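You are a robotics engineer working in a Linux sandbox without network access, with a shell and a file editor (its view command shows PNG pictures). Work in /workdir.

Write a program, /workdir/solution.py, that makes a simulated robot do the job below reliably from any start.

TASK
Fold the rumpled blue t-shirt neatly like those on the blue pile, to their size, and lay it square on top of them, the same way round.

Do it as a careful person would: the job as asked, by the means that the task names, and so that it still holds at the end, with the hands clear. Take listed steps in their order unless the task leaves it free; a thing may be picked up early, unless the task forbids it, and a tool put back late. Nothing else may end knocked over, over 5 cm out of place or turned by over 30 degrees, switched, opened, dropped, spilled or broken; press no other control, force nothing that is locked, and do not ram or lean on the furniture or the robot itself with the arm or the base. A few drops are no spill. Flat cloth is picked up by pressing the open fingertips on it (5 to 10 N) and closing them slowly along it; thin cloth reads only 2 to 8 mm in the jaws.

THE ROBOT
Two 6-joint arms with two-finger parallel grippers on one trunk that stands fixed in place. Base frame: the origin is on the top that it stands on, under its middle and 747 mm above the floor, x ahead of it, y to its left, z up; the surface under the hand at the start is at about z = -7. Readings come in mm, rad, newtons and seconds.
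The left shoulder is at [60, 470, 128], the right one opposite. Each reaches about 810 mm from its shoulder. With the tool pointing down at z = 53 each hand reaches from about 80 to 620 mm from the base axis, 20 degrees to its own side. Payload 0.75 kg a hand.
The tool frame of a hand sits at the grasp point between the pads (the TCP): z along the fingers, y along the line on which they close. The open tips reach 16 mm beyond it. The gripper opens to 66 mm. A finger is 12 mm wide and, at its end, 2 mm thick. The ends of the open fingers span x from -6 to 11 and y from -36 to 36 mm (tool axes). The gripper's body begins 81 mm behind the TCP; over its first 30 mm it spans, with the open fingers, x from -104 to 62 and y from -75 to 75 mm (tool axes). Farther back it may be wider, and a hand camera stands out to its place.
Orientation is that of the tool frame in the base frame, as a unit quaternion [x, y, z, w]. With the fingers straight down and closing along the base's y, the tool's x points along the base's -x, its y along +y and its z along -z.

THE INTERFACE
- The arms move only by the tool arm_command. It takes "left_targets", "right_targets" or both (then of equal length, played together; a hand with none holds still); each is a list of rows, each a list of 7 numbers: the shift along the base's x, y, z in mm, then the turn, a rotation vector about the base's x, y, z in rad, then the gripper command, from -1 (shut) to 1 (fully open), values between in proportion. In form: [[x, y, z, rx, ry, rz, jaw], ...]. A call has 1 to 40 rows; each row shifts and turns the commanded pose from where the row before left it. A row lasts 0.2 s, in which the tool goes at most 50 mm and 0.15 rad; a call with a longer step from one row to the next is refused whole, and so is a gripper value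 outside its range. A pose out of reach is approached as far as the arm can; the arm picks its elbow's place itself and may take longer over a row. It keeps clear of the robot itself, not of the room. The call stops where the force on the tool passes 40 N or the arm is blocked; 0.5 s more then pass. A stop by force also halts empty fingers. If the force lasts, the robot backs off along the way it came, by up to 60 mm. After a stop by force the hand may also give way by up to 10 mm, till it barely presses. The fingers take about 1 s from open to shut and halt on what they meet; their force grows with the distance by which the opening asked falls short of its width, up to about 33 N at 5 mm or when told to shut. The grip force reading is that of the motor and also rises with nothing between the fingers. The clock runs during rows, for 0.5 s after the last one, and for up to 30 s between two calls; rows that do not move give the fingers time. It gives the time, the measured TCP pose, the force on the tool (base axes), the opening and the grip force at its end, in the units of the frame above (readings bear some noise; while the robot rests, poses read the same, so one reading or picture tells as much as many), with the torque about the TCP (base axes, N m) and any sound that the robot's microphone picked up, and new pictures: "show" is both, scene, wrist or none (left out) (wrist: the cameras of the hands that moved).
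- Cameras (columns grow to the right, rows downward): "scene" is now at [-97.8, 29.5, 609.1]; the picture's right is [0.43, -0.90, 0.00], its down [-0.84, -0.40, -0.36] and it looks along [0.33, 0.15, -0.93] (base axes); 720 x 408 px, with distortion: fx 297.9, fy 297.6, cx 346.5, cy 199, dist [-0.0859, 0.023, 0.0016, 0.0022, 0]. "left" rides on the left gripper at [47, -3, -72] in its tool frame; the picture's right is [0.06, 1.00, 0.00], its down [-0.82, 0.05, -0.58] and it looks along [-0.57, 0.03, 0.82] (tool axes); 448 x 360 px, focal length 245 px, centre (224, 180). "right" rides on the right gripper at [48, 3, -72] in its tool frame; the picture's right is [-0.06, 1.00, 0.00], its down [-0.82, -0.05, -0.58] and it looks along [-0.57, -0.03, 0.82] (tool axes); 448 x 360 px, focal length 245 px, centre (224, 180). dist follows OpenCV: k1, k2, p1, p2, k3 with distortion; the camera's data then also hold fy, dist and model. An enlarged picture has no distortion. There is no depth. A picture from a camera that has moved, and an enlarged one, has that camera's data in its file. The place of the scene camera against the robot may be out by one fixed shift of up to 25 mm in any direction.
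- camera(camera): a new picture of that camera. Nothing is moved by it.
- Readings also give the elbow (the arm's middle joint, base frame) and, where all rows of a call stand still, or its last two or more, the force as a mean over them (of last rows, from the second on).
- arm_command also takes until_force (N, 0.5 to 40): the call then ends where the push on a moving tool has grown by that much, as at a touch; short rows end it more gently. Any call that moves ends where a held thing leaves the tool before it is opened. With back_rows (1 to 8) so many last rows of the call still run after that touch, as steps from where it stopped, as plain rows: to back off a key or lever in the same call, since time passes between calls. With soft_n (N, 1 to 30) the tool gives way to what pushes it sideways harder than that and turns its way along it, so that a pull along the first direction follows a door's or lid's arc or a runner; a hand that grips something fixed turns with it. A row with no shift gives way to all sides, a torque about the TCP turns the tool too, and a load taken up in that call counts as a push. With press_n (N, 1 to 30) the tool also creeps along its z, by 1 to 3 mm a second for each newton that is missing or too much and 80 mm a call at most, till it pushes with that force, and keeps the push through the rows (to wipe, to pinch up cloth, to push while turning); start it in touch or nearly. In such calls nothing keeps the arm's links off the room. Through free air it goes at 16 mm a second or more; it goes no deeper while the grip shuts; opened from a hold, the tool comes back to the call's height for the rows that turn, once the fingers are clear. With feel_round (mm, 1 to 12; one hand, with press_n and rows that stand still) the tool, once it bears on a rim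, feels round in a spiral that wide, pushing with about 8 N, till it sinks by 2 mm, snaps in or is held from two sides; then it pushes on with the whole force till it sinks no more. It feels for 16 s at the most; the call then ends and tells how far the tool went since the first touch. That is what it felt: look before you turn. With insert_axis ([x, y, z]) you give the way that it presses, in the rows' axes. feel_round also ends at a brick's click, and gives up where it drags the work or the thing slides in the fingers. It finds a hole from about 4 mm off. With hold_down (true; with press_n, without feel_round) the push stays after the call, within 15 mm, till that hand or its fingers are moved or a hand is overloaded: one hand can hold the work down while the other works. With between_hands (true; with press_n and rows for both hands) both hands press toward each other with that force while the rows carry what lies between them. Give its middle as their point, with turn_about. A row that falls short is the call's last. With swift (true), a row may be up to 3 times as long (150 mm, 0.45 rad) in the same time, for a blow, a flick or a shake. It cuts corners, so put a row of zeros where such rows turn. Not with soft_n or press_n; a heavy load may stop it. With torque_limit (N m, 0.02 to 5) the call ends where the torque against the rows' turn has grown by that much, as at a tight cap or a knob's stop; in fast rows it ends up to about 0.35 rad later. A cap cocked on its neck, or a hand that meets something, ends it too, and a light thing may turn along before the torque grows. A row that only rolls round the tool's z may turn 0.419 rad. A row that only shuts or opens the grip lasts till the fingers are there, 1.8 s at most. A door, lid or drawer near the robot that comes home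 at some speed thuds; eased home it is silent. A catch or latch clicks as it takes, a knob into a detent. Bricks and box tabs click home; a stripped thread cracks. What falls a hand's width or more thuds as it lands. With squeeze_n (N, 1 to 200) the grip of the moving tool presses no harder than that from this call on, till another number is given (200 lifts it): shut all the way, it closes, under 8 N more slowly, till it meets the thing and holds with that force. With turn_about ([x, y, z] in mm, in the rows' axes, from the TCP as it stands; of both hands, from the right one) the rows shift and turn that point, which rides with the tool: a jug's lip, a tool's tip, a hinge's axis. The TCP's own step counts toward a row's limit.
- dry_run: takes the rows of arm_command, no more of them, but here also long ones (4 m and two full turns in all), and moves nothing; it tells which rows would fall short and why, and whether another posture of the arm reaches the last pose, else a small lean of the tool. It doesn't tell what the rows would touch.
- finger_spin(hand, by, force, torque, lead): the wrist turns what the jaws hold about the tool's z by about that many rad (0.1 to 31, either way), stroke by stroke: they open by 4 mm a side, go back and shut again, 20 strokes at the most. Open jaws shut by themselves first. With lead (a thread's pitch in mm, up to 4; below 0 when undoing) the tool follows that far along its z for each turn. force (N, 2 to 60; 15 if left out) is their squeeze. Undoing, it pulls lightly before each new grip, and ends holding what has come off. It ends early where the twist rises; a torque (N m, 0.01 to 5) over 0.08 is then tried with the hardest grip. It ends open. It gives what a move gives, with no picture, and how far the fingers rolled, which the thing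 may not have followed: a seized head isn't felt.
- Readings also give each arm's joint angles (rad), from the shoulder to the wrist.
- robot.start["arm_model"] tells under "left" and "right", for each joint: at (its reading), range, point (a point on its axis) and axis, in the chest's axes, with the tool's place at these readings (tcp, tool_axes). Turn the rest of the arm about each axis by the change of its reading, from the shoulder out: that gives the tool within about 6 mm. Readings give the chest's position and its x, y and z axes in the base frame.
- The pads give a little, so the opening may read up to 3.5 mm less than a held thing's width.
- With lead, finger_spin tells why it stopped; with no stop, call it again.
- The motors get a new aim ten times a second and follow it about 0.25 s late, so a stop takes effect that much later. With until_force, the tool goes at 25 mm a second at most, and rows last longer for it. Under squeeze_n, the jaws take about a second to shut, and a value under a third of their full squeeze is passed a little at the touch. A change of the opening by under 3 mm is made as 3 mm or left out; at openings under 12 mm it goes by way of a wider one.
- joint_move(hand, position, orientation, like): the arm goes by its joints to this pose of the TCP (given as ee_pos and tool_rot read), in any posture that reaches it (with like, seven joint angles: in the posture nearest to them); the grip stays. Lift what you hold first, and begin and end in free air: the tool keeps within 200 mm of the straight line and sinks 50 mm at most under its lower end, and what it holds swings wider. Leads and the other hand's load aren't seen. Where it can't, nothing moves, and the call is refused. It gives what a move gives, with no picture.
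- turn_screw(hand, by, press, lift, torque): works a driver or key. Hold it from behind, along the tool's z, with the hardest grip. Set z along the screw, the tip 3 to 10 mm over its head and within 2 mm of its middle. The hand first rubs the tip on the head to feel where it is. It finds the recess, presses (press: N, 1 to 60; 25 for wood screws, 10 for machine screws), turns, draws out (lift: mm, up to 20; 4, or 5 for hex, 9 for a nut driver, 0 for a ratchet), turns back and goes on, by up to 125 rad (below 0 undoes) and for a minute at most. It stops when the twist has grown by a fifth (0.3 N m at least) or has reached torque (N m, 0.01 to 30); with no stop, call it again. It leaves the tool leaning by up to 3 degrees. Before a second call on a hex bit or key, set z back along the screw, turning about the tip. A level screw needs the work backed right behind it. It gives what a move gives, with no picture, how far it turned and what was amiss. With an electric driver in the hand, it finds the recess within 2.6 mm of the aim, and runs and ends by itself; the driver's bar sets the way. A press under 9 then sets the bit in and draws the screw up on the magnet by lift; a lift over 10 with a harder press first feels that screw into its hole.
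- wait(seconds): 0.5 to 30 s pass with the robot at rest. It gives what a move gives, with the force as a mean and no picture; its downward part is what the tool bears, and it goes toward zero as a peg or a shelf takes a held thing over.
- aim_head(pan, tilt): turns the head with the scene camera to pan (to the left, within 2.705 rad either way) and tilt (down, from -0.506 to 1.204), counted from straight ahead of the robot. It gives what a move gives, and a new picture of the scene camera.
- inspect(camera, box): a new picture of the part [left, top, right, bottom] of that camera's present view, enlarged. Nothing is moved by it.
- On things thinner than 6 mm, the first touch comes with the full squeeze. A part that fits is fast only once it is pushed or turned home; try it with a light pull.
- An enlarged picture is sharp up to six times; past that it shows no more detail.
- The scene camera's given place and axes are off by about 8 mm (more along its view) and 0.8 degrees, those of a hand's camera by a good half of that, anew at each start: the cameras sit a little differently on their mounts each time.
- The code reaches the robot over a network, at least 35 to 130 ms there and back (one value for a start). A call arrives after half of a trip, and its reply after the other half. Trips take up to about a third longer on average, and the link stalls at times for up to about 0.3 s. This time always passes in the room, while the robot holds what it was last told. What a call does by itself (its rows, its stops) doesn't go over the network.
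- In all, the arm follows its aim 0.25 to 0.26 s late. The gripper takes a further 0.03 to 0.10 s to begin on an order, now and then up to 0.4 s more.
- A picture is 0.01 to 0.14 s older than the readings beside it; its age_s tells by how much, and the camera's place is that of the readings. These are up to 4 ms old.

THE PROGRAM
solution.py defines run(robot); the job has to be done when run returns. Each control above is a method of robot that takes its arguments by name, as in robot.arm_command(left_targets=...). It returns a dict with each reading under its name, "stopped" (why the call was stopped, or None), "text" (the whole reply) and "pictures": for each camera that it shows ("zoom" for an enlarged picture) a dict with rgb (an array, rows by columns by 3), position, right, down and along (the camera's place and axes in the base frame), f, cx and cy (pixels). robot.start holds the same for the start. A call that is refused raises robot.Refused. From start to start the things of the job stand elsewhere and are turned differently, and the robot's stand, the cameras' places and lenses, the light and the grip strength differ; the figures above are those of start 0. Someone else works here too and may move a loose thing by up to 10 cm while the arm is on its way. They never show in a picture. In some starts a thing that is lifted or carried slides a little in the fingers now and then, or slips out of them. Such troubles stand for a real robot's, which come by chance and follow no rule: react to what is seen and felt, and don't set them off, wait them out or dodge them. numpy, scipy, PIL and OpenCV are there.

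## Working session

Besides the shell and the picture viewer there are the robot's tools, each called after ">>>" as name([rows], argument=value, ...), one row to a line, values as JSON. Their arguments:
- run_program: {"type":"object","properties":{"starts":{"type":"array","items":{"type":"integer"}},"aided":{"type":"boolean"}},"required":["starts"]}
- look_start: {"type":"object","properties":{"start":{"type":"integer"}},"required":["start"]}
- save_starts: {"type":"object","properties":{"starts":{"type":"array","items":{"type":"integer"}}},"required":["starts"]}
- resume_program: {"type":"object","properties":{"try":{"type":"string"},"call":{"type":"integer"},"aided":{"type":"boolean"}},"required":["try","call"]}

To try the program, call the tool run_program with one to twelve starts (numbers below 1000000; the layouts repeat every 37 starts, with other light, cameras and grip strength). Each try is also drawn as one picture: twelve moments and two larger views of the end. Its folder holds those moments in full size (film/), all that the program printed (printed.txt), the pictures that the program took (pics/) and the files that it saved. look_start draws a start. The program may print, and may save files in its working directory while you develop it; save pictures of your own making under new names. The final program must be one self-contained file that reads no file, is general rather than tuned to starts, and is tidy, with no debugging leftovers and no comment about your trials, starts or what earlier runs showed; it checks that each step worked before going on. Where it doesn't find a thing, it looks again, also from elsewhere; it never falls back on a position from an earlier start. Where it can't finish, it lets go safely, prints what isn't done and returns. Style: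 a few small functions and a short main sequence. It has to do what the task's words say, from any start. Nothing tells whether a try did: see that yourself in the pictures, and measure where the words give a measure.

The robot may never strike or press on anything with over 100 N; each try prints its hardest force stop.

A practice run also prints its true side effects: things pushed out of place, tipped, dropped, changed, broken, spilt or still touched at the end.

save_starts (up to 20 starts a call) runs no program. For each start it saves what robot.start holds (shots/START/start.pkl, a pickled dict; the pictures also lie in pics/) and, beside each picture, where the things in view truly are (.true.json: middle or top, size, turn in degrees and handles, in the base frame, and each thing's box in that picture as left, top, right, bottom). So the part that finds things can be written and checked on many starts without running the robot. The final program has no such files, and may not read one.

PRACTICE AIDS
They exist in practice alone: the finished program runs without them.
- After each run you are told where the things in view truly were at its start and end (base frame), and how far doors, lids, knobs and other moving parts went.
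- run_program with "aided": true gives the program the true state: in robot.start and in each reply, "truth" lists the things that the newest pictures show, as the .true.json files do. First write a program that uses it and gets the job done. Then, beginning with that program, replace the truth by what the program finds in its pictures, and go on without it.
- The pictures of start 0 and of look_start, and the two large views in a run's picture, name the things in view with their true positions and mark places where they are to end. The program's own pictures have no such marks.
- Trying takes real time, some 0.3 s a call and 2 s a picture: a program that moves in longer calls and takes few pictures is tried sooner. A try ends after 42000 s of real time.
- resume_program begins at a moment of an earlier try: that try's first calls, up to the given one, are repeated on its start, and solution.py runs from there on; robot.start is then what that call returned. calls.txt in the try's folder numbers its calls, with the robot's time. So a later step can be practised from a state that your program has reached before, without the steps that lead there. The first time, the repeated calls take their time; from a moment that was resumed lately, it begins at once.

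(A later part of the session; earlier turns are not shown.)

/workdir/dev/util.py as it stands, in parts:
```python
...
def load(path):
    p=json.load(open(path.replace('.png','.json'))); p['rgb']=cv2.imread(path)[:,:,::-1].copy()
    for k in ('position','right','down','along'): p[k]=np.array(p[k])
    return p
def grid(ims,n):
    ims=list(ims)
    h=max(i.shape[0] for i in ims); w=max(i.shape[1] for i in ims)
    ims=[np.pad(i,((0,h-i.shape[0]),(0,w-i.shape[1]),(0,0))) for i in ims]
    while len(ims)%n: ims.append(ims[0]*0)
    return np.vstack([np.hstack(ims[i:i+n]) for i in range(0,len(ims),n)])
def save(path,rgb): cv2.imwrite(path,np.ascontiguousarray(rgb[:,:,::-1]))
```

View /workdir/tmp/a.png

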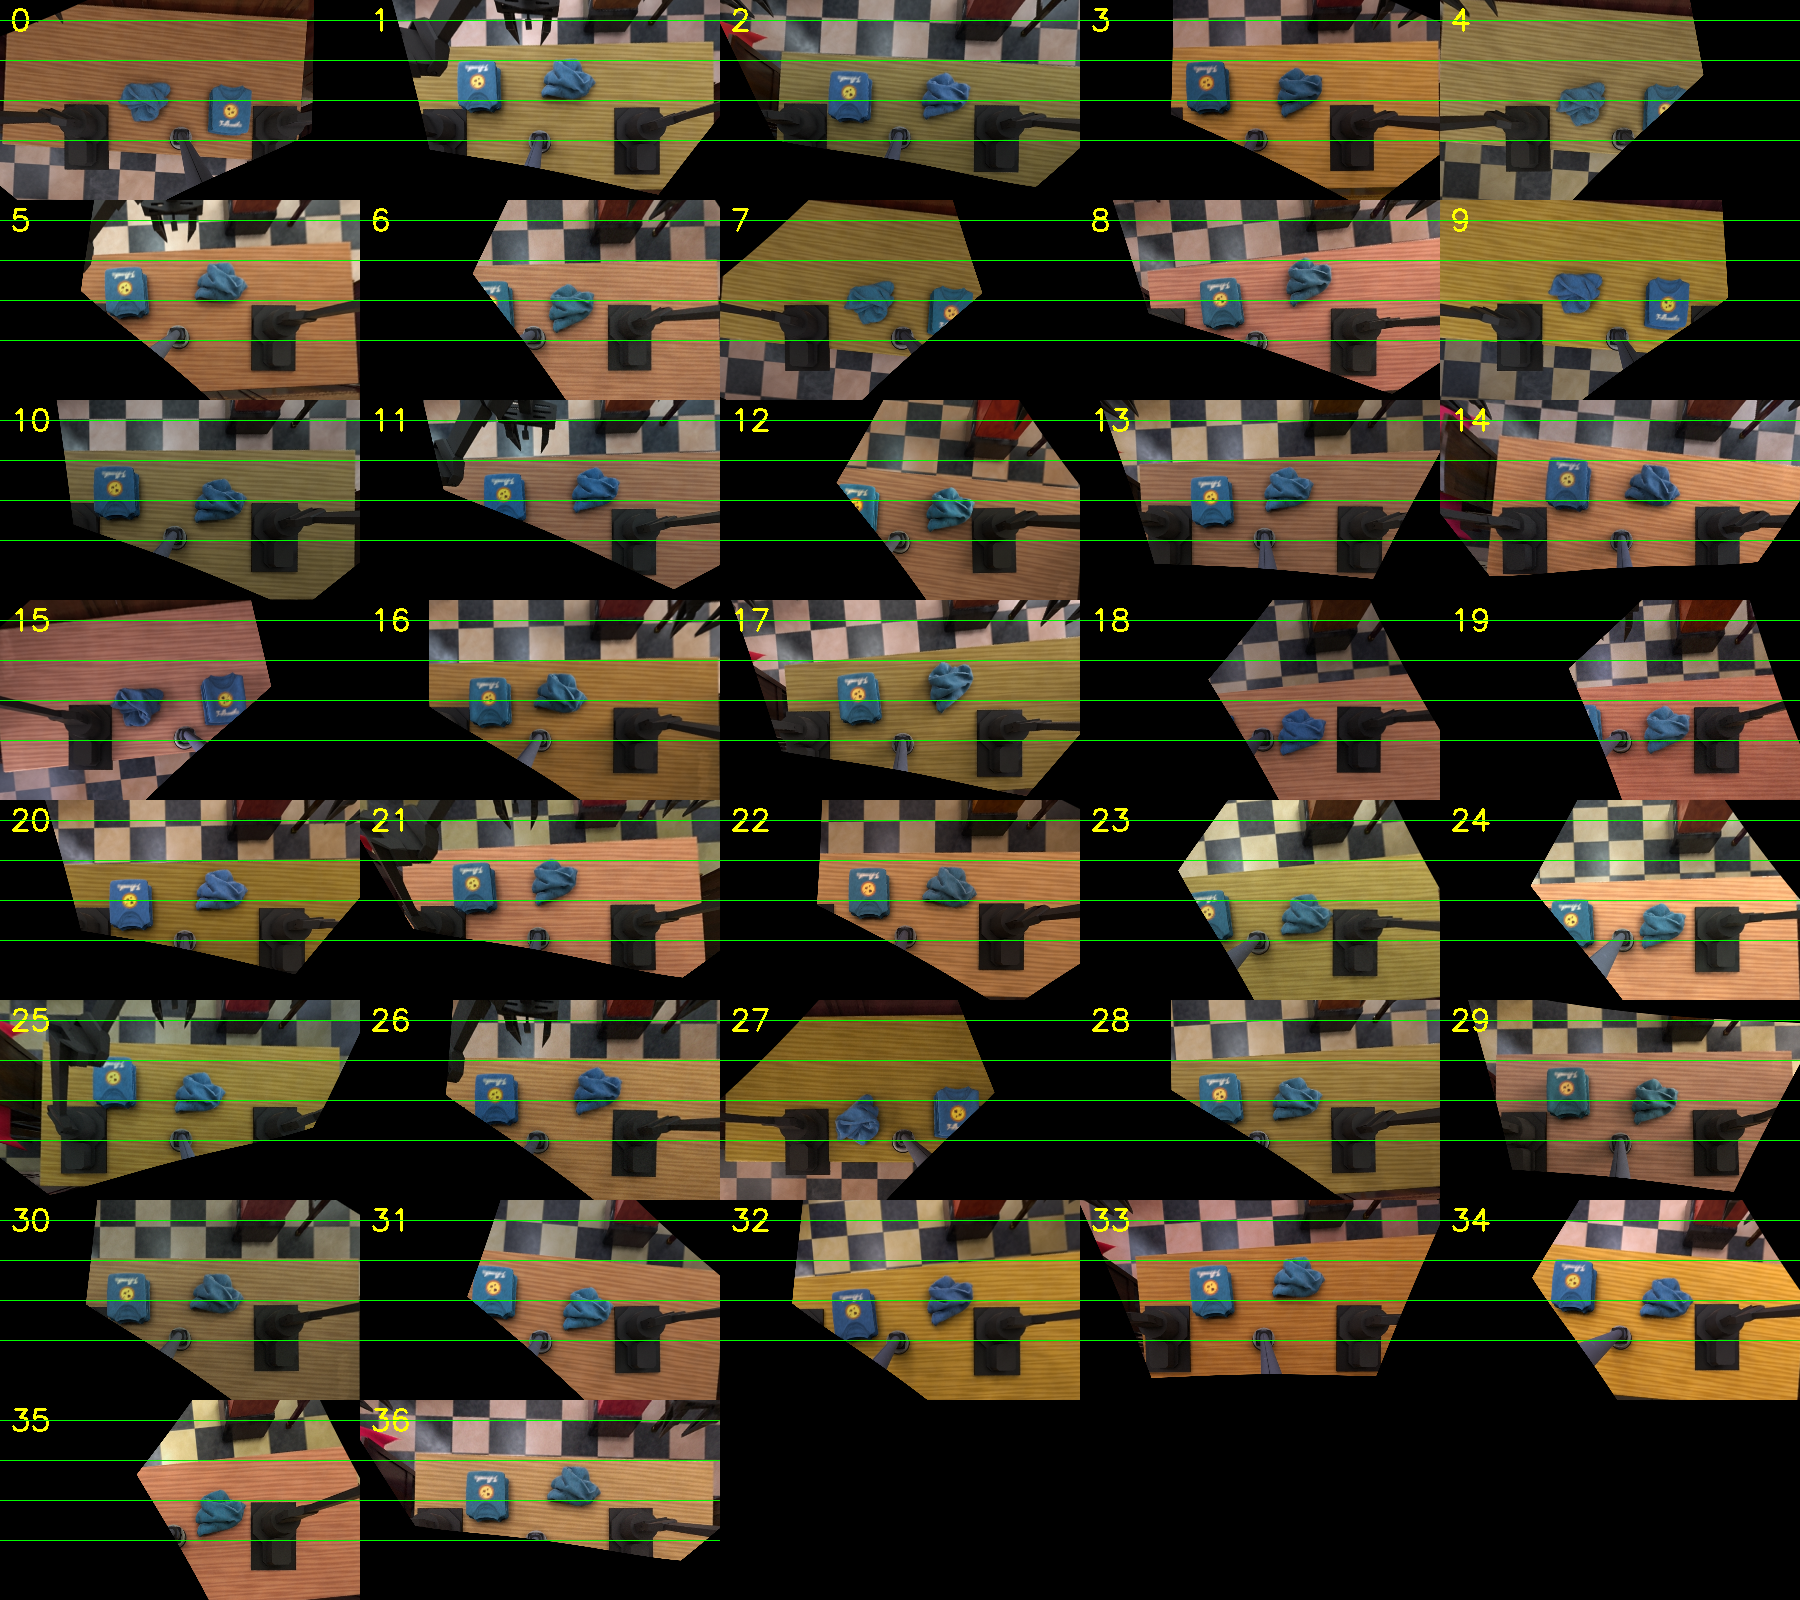

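```bash
cd /workdir; cat > solution.py <<'E'
import numpy as np, time, json
from scipy.spatial.transform import Rotation as Rot

def run(robot):
    st=robot.start
    t0=time.time()
    def log(tag,r):
        print(tag, round(time.time()-t0,1), r['time'], r['stopped'], r['right_ee_pos'], r['right_tool_rot'], r['right_force'], r['right_finger_gap'], r['right_grasp_force'])
        if 'truth' in r: print('   ', json.dumps(r['truth'])[:500])
    r=robot.aim_head(pan=0,tilt=1.1); log('head',r); print(r['text'])
    r=robot.inspect(camera='scene',box=[360,100,560,260]); print(r['text'])
    r=robot.inspect(camera='scene',box=[150,100,350,300])
    c=np.array([200,-207,150.]); p=np.array(st['right_ee_pos'])
    def mv(d,n,jaw,**k):
        r=robot.arm_command(right_targets=[[*(np.array(d)/n),0,0,0,jaw]]*n,**k); log('mv',r); return r
    r=mv(c-p,10,1,show='both'); print(r['text'])
    r=mv([0,0,0],2,1)
    r=mv([0,0,-110],6,1,show='both')
    r=mv([0,0,-50],6,1,until_force=6); print(r['text'])
    r=mv([0,0,0],6,-1,show='both'); print(r['text'])
    r=mv([0,0,200],10,-1,show='both')
    r=mv([50,50,250],10,-1,show='both')
    r=robot.aim_head(pan=-0.4,tilt=0.7); log('head',r)
    r=robot.wait(seconds=3); log('wait',r)
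    r=robot.camera(camera='scene'); log('cam',r) if 'time' in r else print(r.keys())
E
```

```text
(no output)
```

>>> run_program(starts=[2], aided=true)

```text
start 2: the program ran to its end; ended at 21 s after 13 calls; force stops 0; side effects: shop shirt is still touched; picture: runs/003_start2/film.png
truly, at the start (base frame, mm): rumpled blue t-shirt middle [200.0, -207.0, 25.0], its own corners (two of the hem, then the upper outer ends) [[182.0, -202.0, 0.0], [222.0, -256.0, 0.0], [247.0, -289.0, 4.0], [128.0, -140.0, 0.0]], the middle of its top edge [212.0, -321.0, 1.0], 24% lying open; folded blue t-shirt middle [184.0, 232.0, 51.0], turned 87.0 degrees; folded blue t-shirt middle [171.0, 233.0, 30.0], turned 89.0 degrees; folded blue t-shirt middle [180.0, 230.0, 9.0], turned 86.0 degrees
truly, at the end (base frame, mm): rumpled blue t-shirt middle [229.0, -163.0, 326.0], its own corners (two of the hem, then the upper outer ends) [[224.0, -111.0, 152.0], [244.0, -185.0, 263.0], [279.0, -191.0, 297.0], [172.0, -147.0, 295.0]], the middle of its top edge [242.0, -230.0, 278.0], 14% lying open; folded blue t-shirt middle [184.0, 232.0, 51.0], turned 87.0 degrees; folded blue t-shirt middle [171.0, 233.0, 30.0], turned 89.0 degrees; folded blue t-shirt middle [180.0, 230.0, 9.0], turned 86.0 degrees
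0.002, 1.1]
mv 113.7 13.9 None [201.7, -204.0, 221.3] [-0.001, 1.0, -0.008, -0.001] [0.4, -0.3, -6.0] 12.2 19.8
    [{"name": "rumpled blue t-shirt", "centre": [197.0, -200.0, 153.0], "corners": [[251.0, -146.0, 134.0], [105.0, -169.0, 118.0], [180.0, -273.0, 128.0], [286.0, -244.0, 118.0]], "top_z": 239.0, "own_corners": [[174.0, -183.0, 1.0], [210.0, -221.0, 89.0], [247.0, -227.0, 123.0], [140.0, -185.0, 121.0]], "lies_open": 0.14, "neck": [211.0, -269.0, 106.0]}, {"name": "folded blue t-shirt", "centre": [184.0, 232.0, 51.0], "size": [189.0, 229.0, 21.0], "yaw": 87.0, "tilt": 0, "foot_top_z": [41.0, 61.0]}
mv 132.6 15.9 None [234.6, -169.6, 394.6] [-0.001, 1.0, 0.005, 0.005] [-5.6, -10.1, -14.1] 12.2 20.2
    [{"name": "rumpled blue t-shirt", "centre": [229.0, -162.0, 326.0], "corners": [[283.0, -110.0, 308.0], [137.0, -129.0, 292.0], [211.0, -234.0, 300.0], [319.0, -208.0, 292.0]], "top_z": 413.0, "own_corners": [[227.0, -106.0, 152.0], [244.0, -184.0, 262.0], [279.0, -190.0, 296.0], [171.0, -146.0, 294.0]], "lies_open": 0.14, "neck": [242.0, -230.0, 278.0]}, {"name": "folded blue t-shirt", "centre": [184.0, 232.0, 51.0], "size": [189.0, 229.0, 21.0], "yaw": 87.0, "tilt": 0, "foot_top_z": [41.0, 61.
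head 144.8 17.2 None [234.7, -169.5, 395.0] [-0.001, 1.0, 0.005, 0.005] [-7.3, -10.9, -14.1] 12.2 19.8
    [{"name": "rumpled blue t-shirt", "centre": [229.0, -163.0, 326.0], "corners": [[283.0, -111.0, 307.0], [137.0, -130.0, 292.0], [211.0, -235.0, 300.0], [319.0, -209.0, 292.0]], "top_z": 413.0, "own_corners": [[224.0, -112.0, 152.0], [244.0, -185.0, 263.0], [279.0, -191.0, 297.0], [172.0, -147.0, 295.0]], "lies_open": 0.14, "neck": [242.0, -230.0, 278.0]}, {"name": "folded blue t-shirt", "centre": [184.0, 232.0, 51.0], "size": [189.0, 229.0, 21.0], "yaw": 87.0, "tilt": 0, "foot_top_z": [41.0, 61.
wait 173.1 20.8 None [234.7, -169.5, 395.0] [-0.001, 1.0, 0.005, 0.005] [-6.7, -11.3, -14.7] 12.2 20.4
    [{"name": "rumpled blue t-shirt", "centre": [229.0, -163.0, 326.0], "corners": [[283.0, -110.0, 307.0], [137.0, -130.0, 292.0], [211.0, -235.0, 300.0], [319.0, -208.0, 292.0]], "top_z": 413.0, "own_corners": [[224.0, -111.0, 152.0], [244.0, -185.0, 263.0], [279.0, -190.0, 297.0], [172.0, -147.0, 295.0]], "lies_open": 0.14, "neck": [242.0, -230.0, 278.0]}, {"name": "folded blue t-shirt", "centre": [184.0, 232.0, 51.0], "size": [189.0, 229.0, 21.0], "yaw": 87.0, "tilt": 0, "foot_top_z": [41.0, 61.
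dict_keys(['stopped', 'text', 'taken', 'truth', 'pictures'])
```

```bash
cd /workdir; ls runs/003_start2 runs/003_start2/pics runs/003_start2/film; grep -v '^    \[' runs/003_start2/printed.txt | grep -v '^left' | cut -c1-250; cat runs/003_start2/calls.txt | cut -c1-150
```

```text
runs/003_start2:
calls.txt
film
film.png
pics
printed.txt
solution.py

runs/003_start2/film:
00_0s.png
01_1s.png
02_4s.png
03_4s.png
04_7s.png
05_11s.png
06_14s.png
07_16s.png
08_17s.png
09_17s.png
10_21s.png
11_21s.png

runs/003_start2/pics:
000_left.json
000_left.png
000_right.json
000_right.png
000_scene.json
000_scene.png
001_scene.json
001_scene.png
002_zoom.json
002_zoom.png
003_zoom.json
003_zoom.png
004_right.json
004_right.png
004_scene.json
004_scene.png
006_right.json
006_right.png
006_scene.json
006_scene.png
008_right.json
008_right.png
008_scene.json
008_scene.png
009_right.json
009_right.png
009_scene.json
009_scene.png
010_right.json
010_right.png
010_scene.json
010_scene.png
011_scene.json
011_scene.png
013_scene.json
013_scene.png
head 1.2 1.2 None [277.3, -410.7, 348.1] [-0.002, 1.0, 0.0, -0.003] [-0.1, 0.9, -0.6] 66.1 0.1
time: 1.2
right_ee_pos: [277.3, -410.7, 348.1]
right_tool_rot: [-0.002, 1.0, 0.0, -0.003]
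right_force: [-0.1, 0.9, -0.6]
right_wrist_torque: [-0.07, -0.05, -0.04]
right_finger_gap: 66.1
right_grasp_force: 0.1
right_joint angles: [0.265, -0.356, 0.0, 1.524, 0.002, 1.983, 0.262]
right_elbow: [13.0, -483.0, 429.9]
chest position: [0.0, -0.1, 128.1]
chest axes: [[1.0, 0.0, 0.0], [0.0, 1.0, 0.0], [0.0, 0.0, 1.0]]
head pan, tilt: [0.0, 1.1]
2.45 times; it has an f, cx and cy of its own
mv 4.5 3.9 None [198.1, -209.4, 154.2] [-0.001, 1.0, 0.001, 0.002] [0.4, 0.3, 4.6] 66.1 0.1
time: 3.9
right_ee_pos: [198.1, -209.4, 154.2]
right_tool_rot: [-0.001, 1.0, 0.001, 0.002]
right_force: [0.4, 0.3, 4.6]
right_wrist_torque: [-0.15, 0.12, 0.03]
right_finger_gap: 66.1
right_grasp_force: 0.1
right_joint angles: [1.084, -0.18, 0.0, 2.019, -0.002, 1.299, 1.082]
right_elbow: [62.0, -465.1, 434.0]
right joints allow a turn about the tool's z of: [1.92, -4.014]
chest position: [0.0, -0.1, 128.1]
chest axes: [[1.0, 0.0, 0.0], [0.0, 1.0, 0.0], [0.0, 0.0, 1.0]]
head pan, tilt: [0.002, 1.1]
mv 5.0 4.8 None [197.8, -208.3, 152.9] [-0.002, 1.0, 0.001, 0.001] [0.8, 0.7, 5.7] 66.1 0.1
mv 11.5 6.6 None [198.0, -207.0, 45.3] [-0.003, 1.0, 0.001, 0.002] [0.6, 1.8, 4.3] 65.8 0.1
mv 34.8 8.2 stopped in row 3 (right hand): the force on the tool changed by as much as was asked; the commanded pose now lies on the row's line, as far along as the tool got [199.7, -206.1, 30.6] [-0.002, 1.0, 0.004, 0.005] [-0.4, -0.3, 3.3] 65.8 0.0
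time: 8.2
right_ee_pos: [199.7, -206.1, 30.6]
right_tool_rot: [-0.002, 1.0, 0.004, 0.005]
right_force: [-0.4, -0.3, 3.3]
right_wrist_torque: [0.08, -0.09, 0.02]
right_finger_gap: 65.8
right_grasp_force: 0.0
right_joint angles: [1.087, 0.031, 0.0, 2.25, -0.007, 0.85, 1.087]
right_elbow: [91.9, -409.0, 425.9]
right joints allow a turn about the tool's z of: [1.92, -4.014]
chest position: [0.0, -0.1, 128.1]
chest axes: [[1.0, 0.0, 0.0001], [0.0, 1.0, -0.0001], [-0.0001, 0.0001, 1.0]]
head pan, tilt: [0.002, 1.1]
stopped in row 3 (right hand): the force on the tool changed by as much as was asked; the commanded pose now lies on the row's line, as far along as the tool got
mv 83.3 11.4 None [199.6, -206.5, 31.2] [-0.002, 1.0, 0.003, 0.003] [1.0, 0.4, 7.7] 12.8 22.1
time: 11.4
right_ee_pos: [199.6, -206.5, 31.2]
right_tool_rot: [-0.002, 1.0, 0.003, 0.003]
right_force: [1.0, 0.4, 7.7]
right_mean force: [0.88, 0.29, 6.33]
right_wrist_torque: [-0.19, 0.11, 0.03]
right_finger_gap: 12.8
right_grasp_force: 22.1
right_joint angles: [1.086, 0.03, 0.0, 2.25, -0.003, 0.853, 1.082]
right_elbow: [91.9, -409.0, 425.9]
right joints allow a turn about the tool's z of: [1.92, -4.014]
chest position: [0.0, -0.1, 128.1]
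chest axes: [[1.0, 0.0, 0.0001], [0.0, 1.0, -0.0001], [-0.0001, 0.0001, 1.0]]
head pan, tilt: [0.002, 1.1]
mv 113.7 13.9 None [201.7, -204.0, 221.3] [-0.001, 1.0, -0.008, -0.001] [0.4, -0.3, -6.0] 12.2 19.8
mv 132.6 15.9 None [234.6, -169.6, 394.6] [-0.001, 1.0, 0.005, 0.005] [-5.6, -10.1, -14.1] 12.2 20.2
head 144.8 17.2 None [234.7, -169.5, 395.0] [-0.001, 1.0, 0.005, 0.005] [-7.3, -10.9, -14.1] 12.2 19.8
wait 173.1 20.8 None [234.7, -169.5, 395.0] [-0.001, 1.0, 0.005, 0.005] [-6.7, -11.3, -14.7] 12.2 20.4
dict_keys(['stopped', 'text', 'taken', 'truth', 'pictures'])
1 1.2 s aim_head
2 1.3 s inspect
3 1.3 s inspect
4 3.9 s arm_command
5 4.8 s arm_command
6 6.6 s arm_command
7 8.2 s arm_command
8 11.4 s arm_command
9 13.9 s arm_command
10 15.9 s arm_command
11 17.2 s aim_head
12 20.8 s wait
13 20.8 s camera
```

View /workdir/runs/003_start2/film.png

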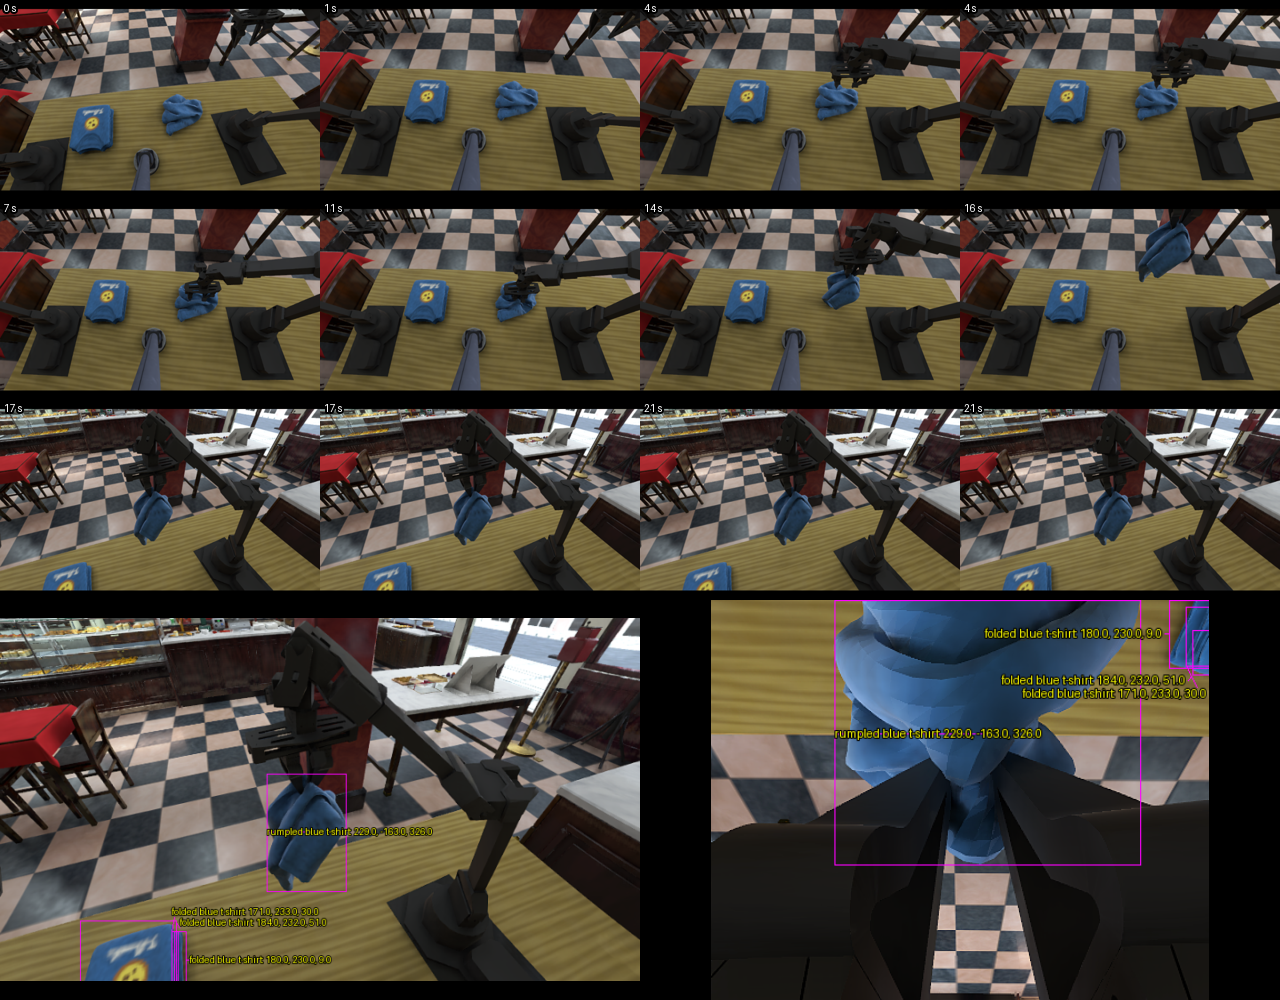

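```bash
cd /workdir; python3 -c "
from dev.util import *
d='runs/003_start2/pics/'
ims=[load(d+n+'.png')['rgb'] for n in ['002_zoom','003_zoom','004_right','006_right']]
print([i.shape for i in ims]); print(open(d+'002_zoom.json').read()); print(open(d+'001_scene.json').read()); print(open(d+'011_scene.json').read())
save('tmp/a.png',grid([cv2.resize(i,None,fx=2,fy=2,interpolation=cv2.INTER_CUBIC) for i in ims],2))
"
```

```text
[(411, 720, 3), (411, 720, 3), (360, 448, 3), (360, 448, 3)]
{"position": [-80.8, 0.1, 616.6], "right": [0.0009, -1.0, 0.0], "down": [-0.891, -0.0008, -0.454], "along": [0.454, 0.0004, -0.891], "f": 719.0, "cx": 69.1, "cy": 256.0, "age_s": 0.038}
{"position": [-80.8, 0.1, 616.6], "right": [0.0008, -1.0, 0.0], "down": [-0.891, -0.0008, -0.454], "along": [0.454, 0.0004, -0.891], "f": 293.0, "cx": 346.5, "cy": 199.0, "fy": 292.7, "dist": [-0.0859, 0.023, 0.0016, 0.0022, 0], "model": "radial", "age_s": 0.028}
{"position": [-56.8, -43.7, 655.4], "right": [-0.3899, -0.9209, 0.0], "down": [-0.5928, 0.251, -0.7653], "along": [0.7047, -0.2984, -0.6437], "f": 293.0, "cx": 346.5, "cy": 199.0, "fy": 292.7, "dist": [-0.0859, 0.023, 0.0016, 0.0022, 0], "model": "radial", "age_s": 0.029}
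```

View /workdir/tmp/a.png

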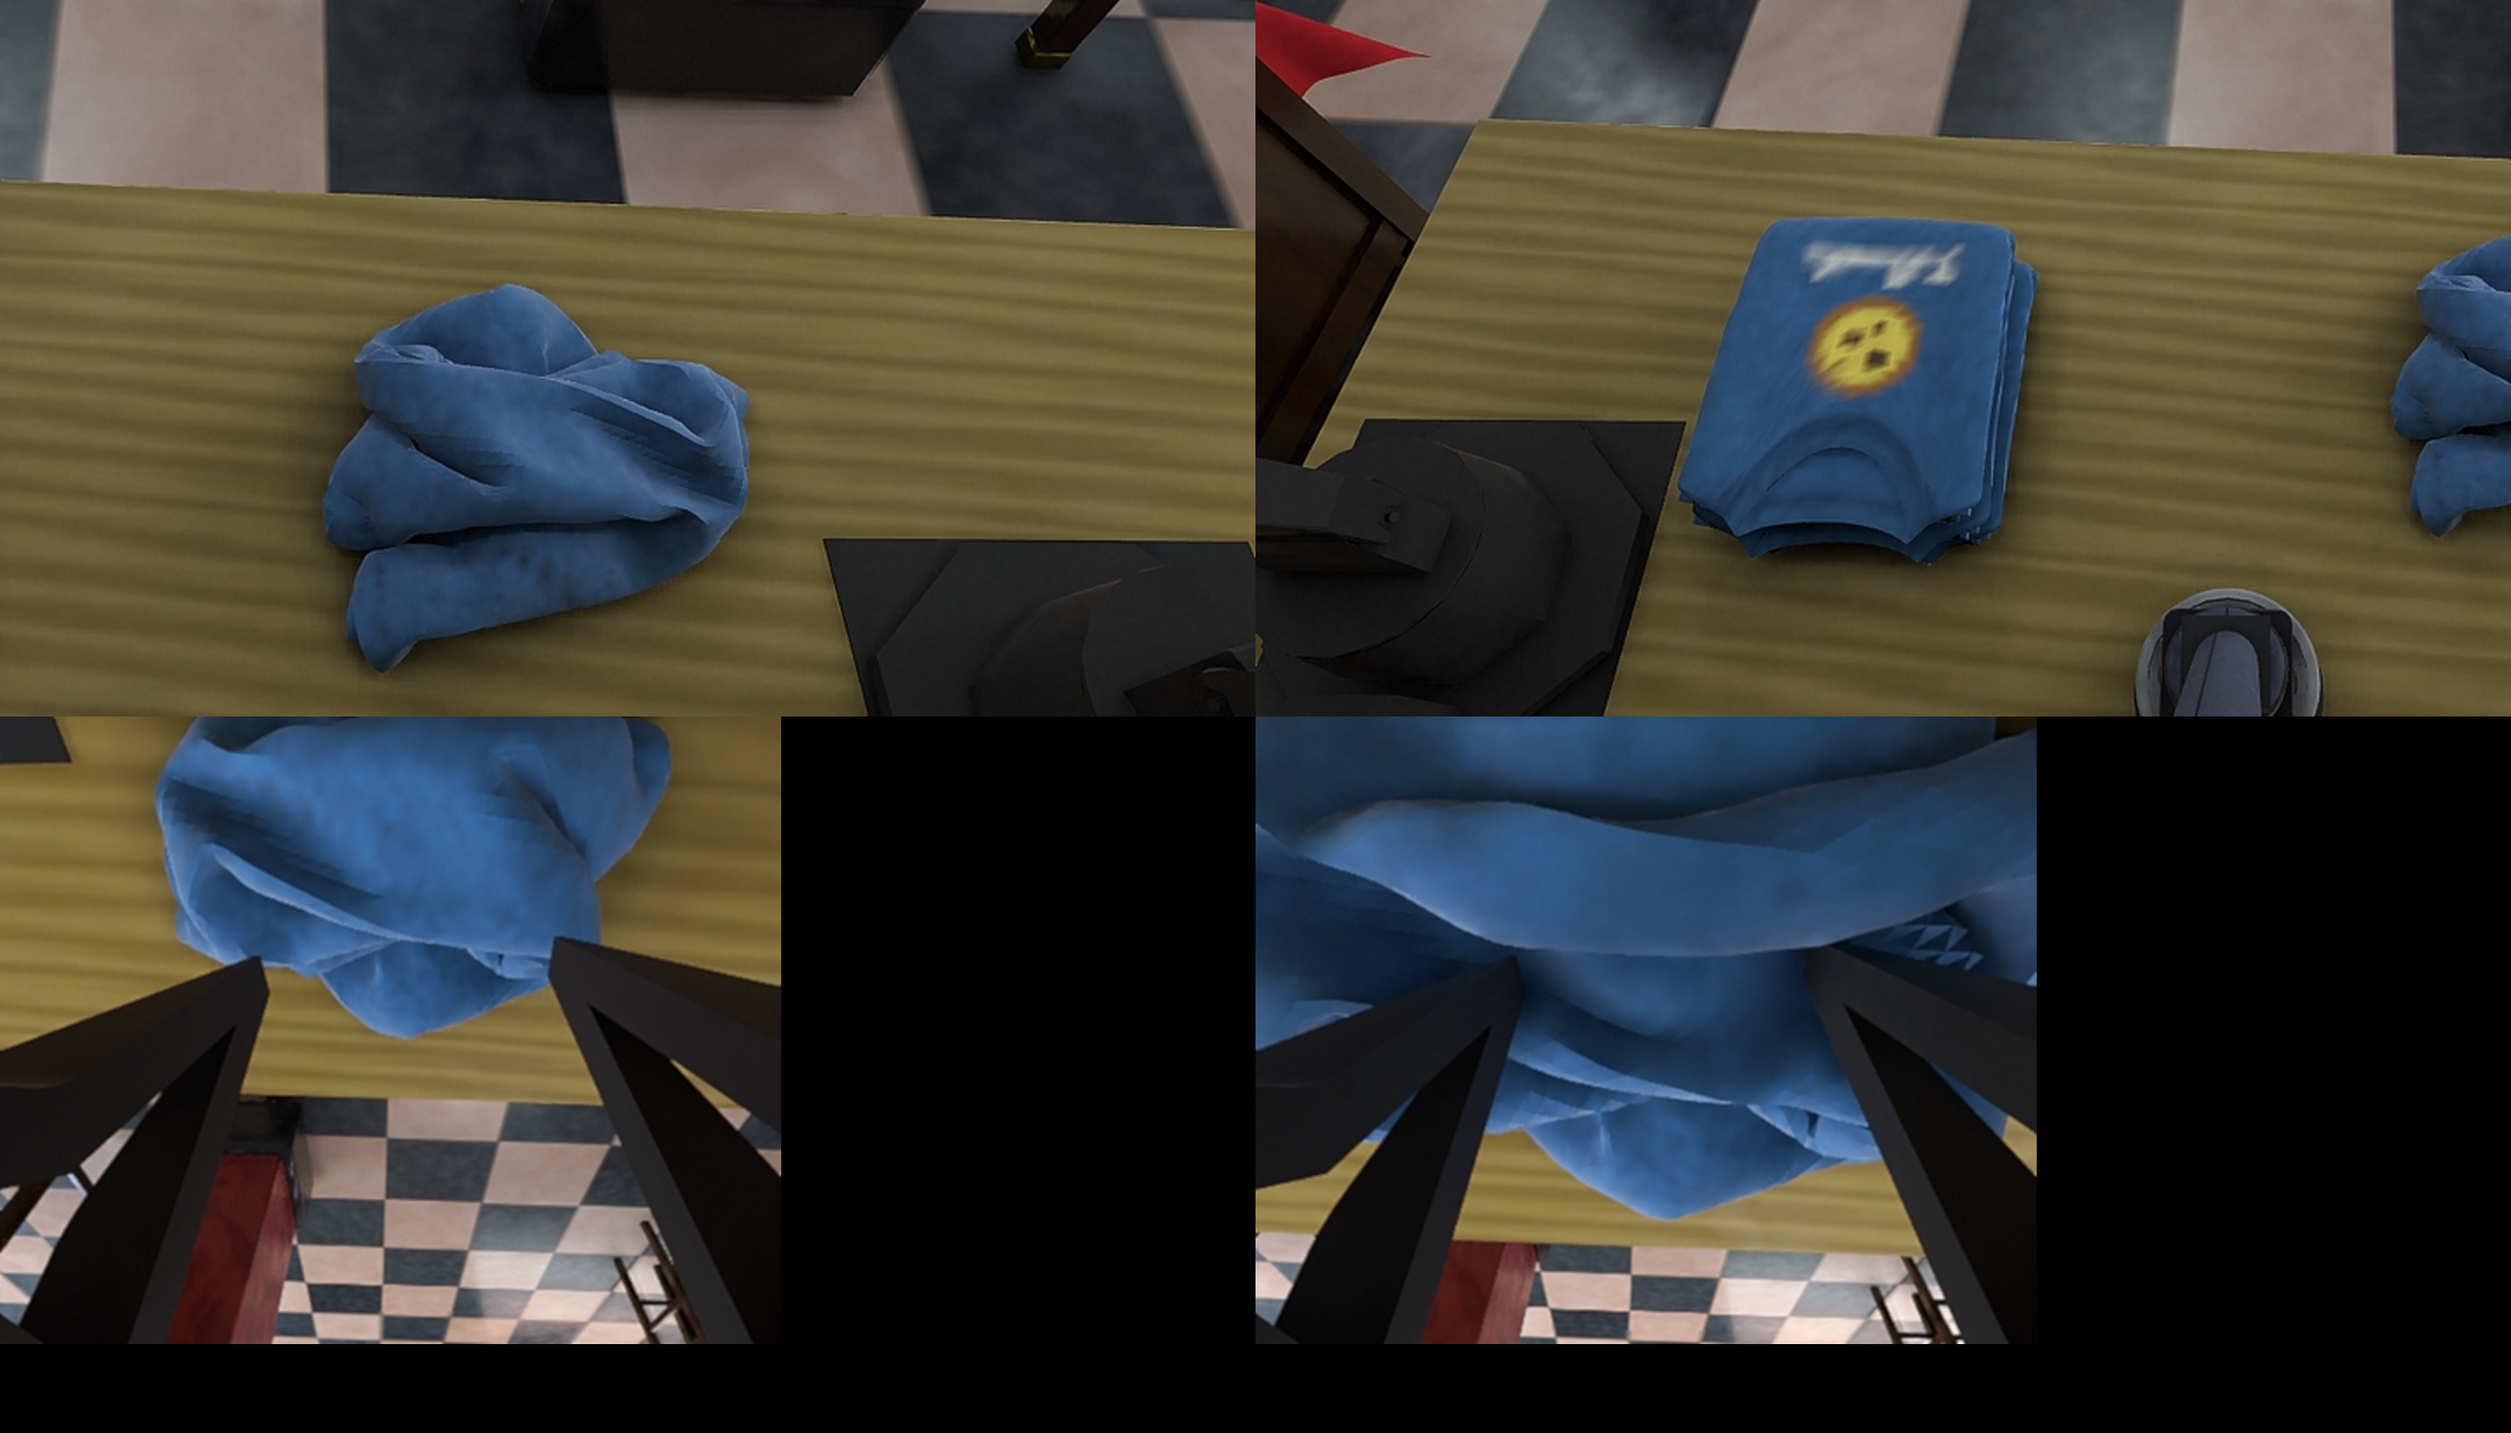

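```bash
cd /workdir; cat > dev/lib0.py <<'E'
import numpy as np, time, json, cv2
from scipy.spatial.transform import Rotation as Rot
SHOULDER={'left':np.array([60.,470,128]),'right':np.array([60.,-470,128])}
DOWN=Rot.from_quat([0,1,0,0])
def tool(az,tilt=0,roll=0):
    return Rot.from_euler('z',az,degrees=True)*Rot.from_euler('y',-tilt,degrees=True)*DOWN*Rot.from_euler('z',roll,degrees=True)
def bearing(h,p):
    d=np.asarray(p[:2])-SHOULDER[h][:2]; return np.degrees(np.arctan2(d[1],d[0]))
def jaw(mm): return float(np.clip(mm/33-1,-1,1))
class Rig:
    def __init__(s,robot):
        s.robot=robot; s.now=dict(robot.start); s.t0=time.time()
        if 'left_ee_pos' not in s.now: s.now.update(robot.wait(seconds=0.5))
        s.gap={h:(0 if s.now[h+'_finger_gap']<20 else s.now[h+'_finger_gap']) for h in SHOULDER}
    def pos(s,h): return np.array(s.now[h+'_ee_pos'],float)
    def rot(s,h): return Rot.from_quat(s.now[h+'_tool_rot'])
    def truth(s):
        for t in s.now.get('truth',[]):
            if 'own_corners' in t: return t
    def log(s,tag,hands=()):
        r=s.now; t=s.truth()
        print(f"{tag} real {time.time()-s.t0:.0f} t {r['time']} {(r['stopped'] or '')[:70]}",*[f"| {h[0]} {r[h+'_ee_pos']} F{r[h+'_force']} gap {r[h+'_finger_gap']} {r[h+'_grasp_force']}" for h in hands], (np.array(t['own_corners']+[t['neck']]).astype(int).tolist(),t['lies_open']) if t else '')
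    def move(s,tag='',step=45,turn=0.14,rows=1,gap=None,**kw):
        paths={h:kw.pop(h) for h in SHOULDER if h in kw}
        paths={h:(p if isinstance(p,list) else [p]) for h,p in paths.items()}
        if gap is not None:
            for h in paths: s.gap[h]=gap[h] if isinstance(gap,dict) else gap
        at={h:(s.pos(h),s.rot(h)) for h in paths}; out={h:[] for h in paths}
        for k in range(len(next(iter(paths.values())))):
            d={}
            for h in paths:
                p,R=paths[h][k]; p=at[h][0] if p is None else np.asarray(p,float); R=at[h][1] if R is None else R
                d[h]=np.r_[p-at[h][0],(R*at[h][1].inv()).as_rotvec()]; at[h]=(p,R)
            n=int(max(rows,*[np.ceil(max(np.linalg.norm(v[:3])/step,np.linalg.norm(v[3:])/turn)) for v in d.values()]))
            for h in paths: out[h]+=[[*map(float,d[h]/n),jaw(s.gap[h])]]*n
        n=len(next(iter(out.values())))
        for i in range(0,n,40):
            s.now.update(s.robot.arm_command(**{h+'_targets':v[i:i+40] for h,v in out.items()},**kw))
        s.log(tag,paths); return s.now
    def grip(s,hands,gaps,**kw):
        s.now.update(s.robot.arm_command(**{h+'_targets':[[0,0,0,0,0,0,jaw(g)] for g in gaps] for h in hands},**kw))
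        for h in hands: s.gap[h]=gaps[-1]
        s.log('grip',hands)
    def head(s,pan,tilt):
        s.now.update(s.robot.aim_head(pan=pan,tilt=tilt)); s.log('head')
E
cat > dev/e2.py <<'E'
def run(robot):
    g=Rig(robot); t=g.truth()
    g.head(0,0.95)
    c=np.array(t['centre']); tip=np.array(t['own_corners'][3]); z0=tip[2]-1
    u=(c-tip)[:2]; u/=np.linalg.norm(u); p=tip[:2]+u*22
    az=np.degrees(np.arctan2(u[1],u[0]))%180
    g.move('above',right=([*p,110],tool(az)),left=([300,300,300],tool(-40)),gap=60)
    g.move('down',right=([*p,z0+24],tool(az)),step=30,show='wrist')
    g.grip(['right'],[60,60,45,30,15,0],press_n=6,show='wrist'); print(g.now['text'])
    q=[300,-60,620]
    g.move('lift',right=[([*p,200],tool(az)),(q,tool(bearing('right',q),85))],show='both')
    g.now.update(robot.wait(seconds=1)); g.log('wait')
    g.move('look',left=([250,330,350],tool(-70,60)),show='both')
    g.move('lay',right=[([300,-30,500],tool(60,70)),([300,-420,120],tool(40,20))],show='both')
    g.move('lay',right=[([300,-540,30],tool(0,0))])
    g.grip(['right'],[60])
    g.move('up',right=[([300,-600,250],tool(0,0))],show='scene')
    robot.inspect(camera='scene',box=[320,100,600,300])
    for i in range(3):
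        g.now.update(robot.wait(seconds=1)); g.log('wait')
E
cat dev/lib0.py dev/e2.py > solution.py
```

```text
(no output)
```

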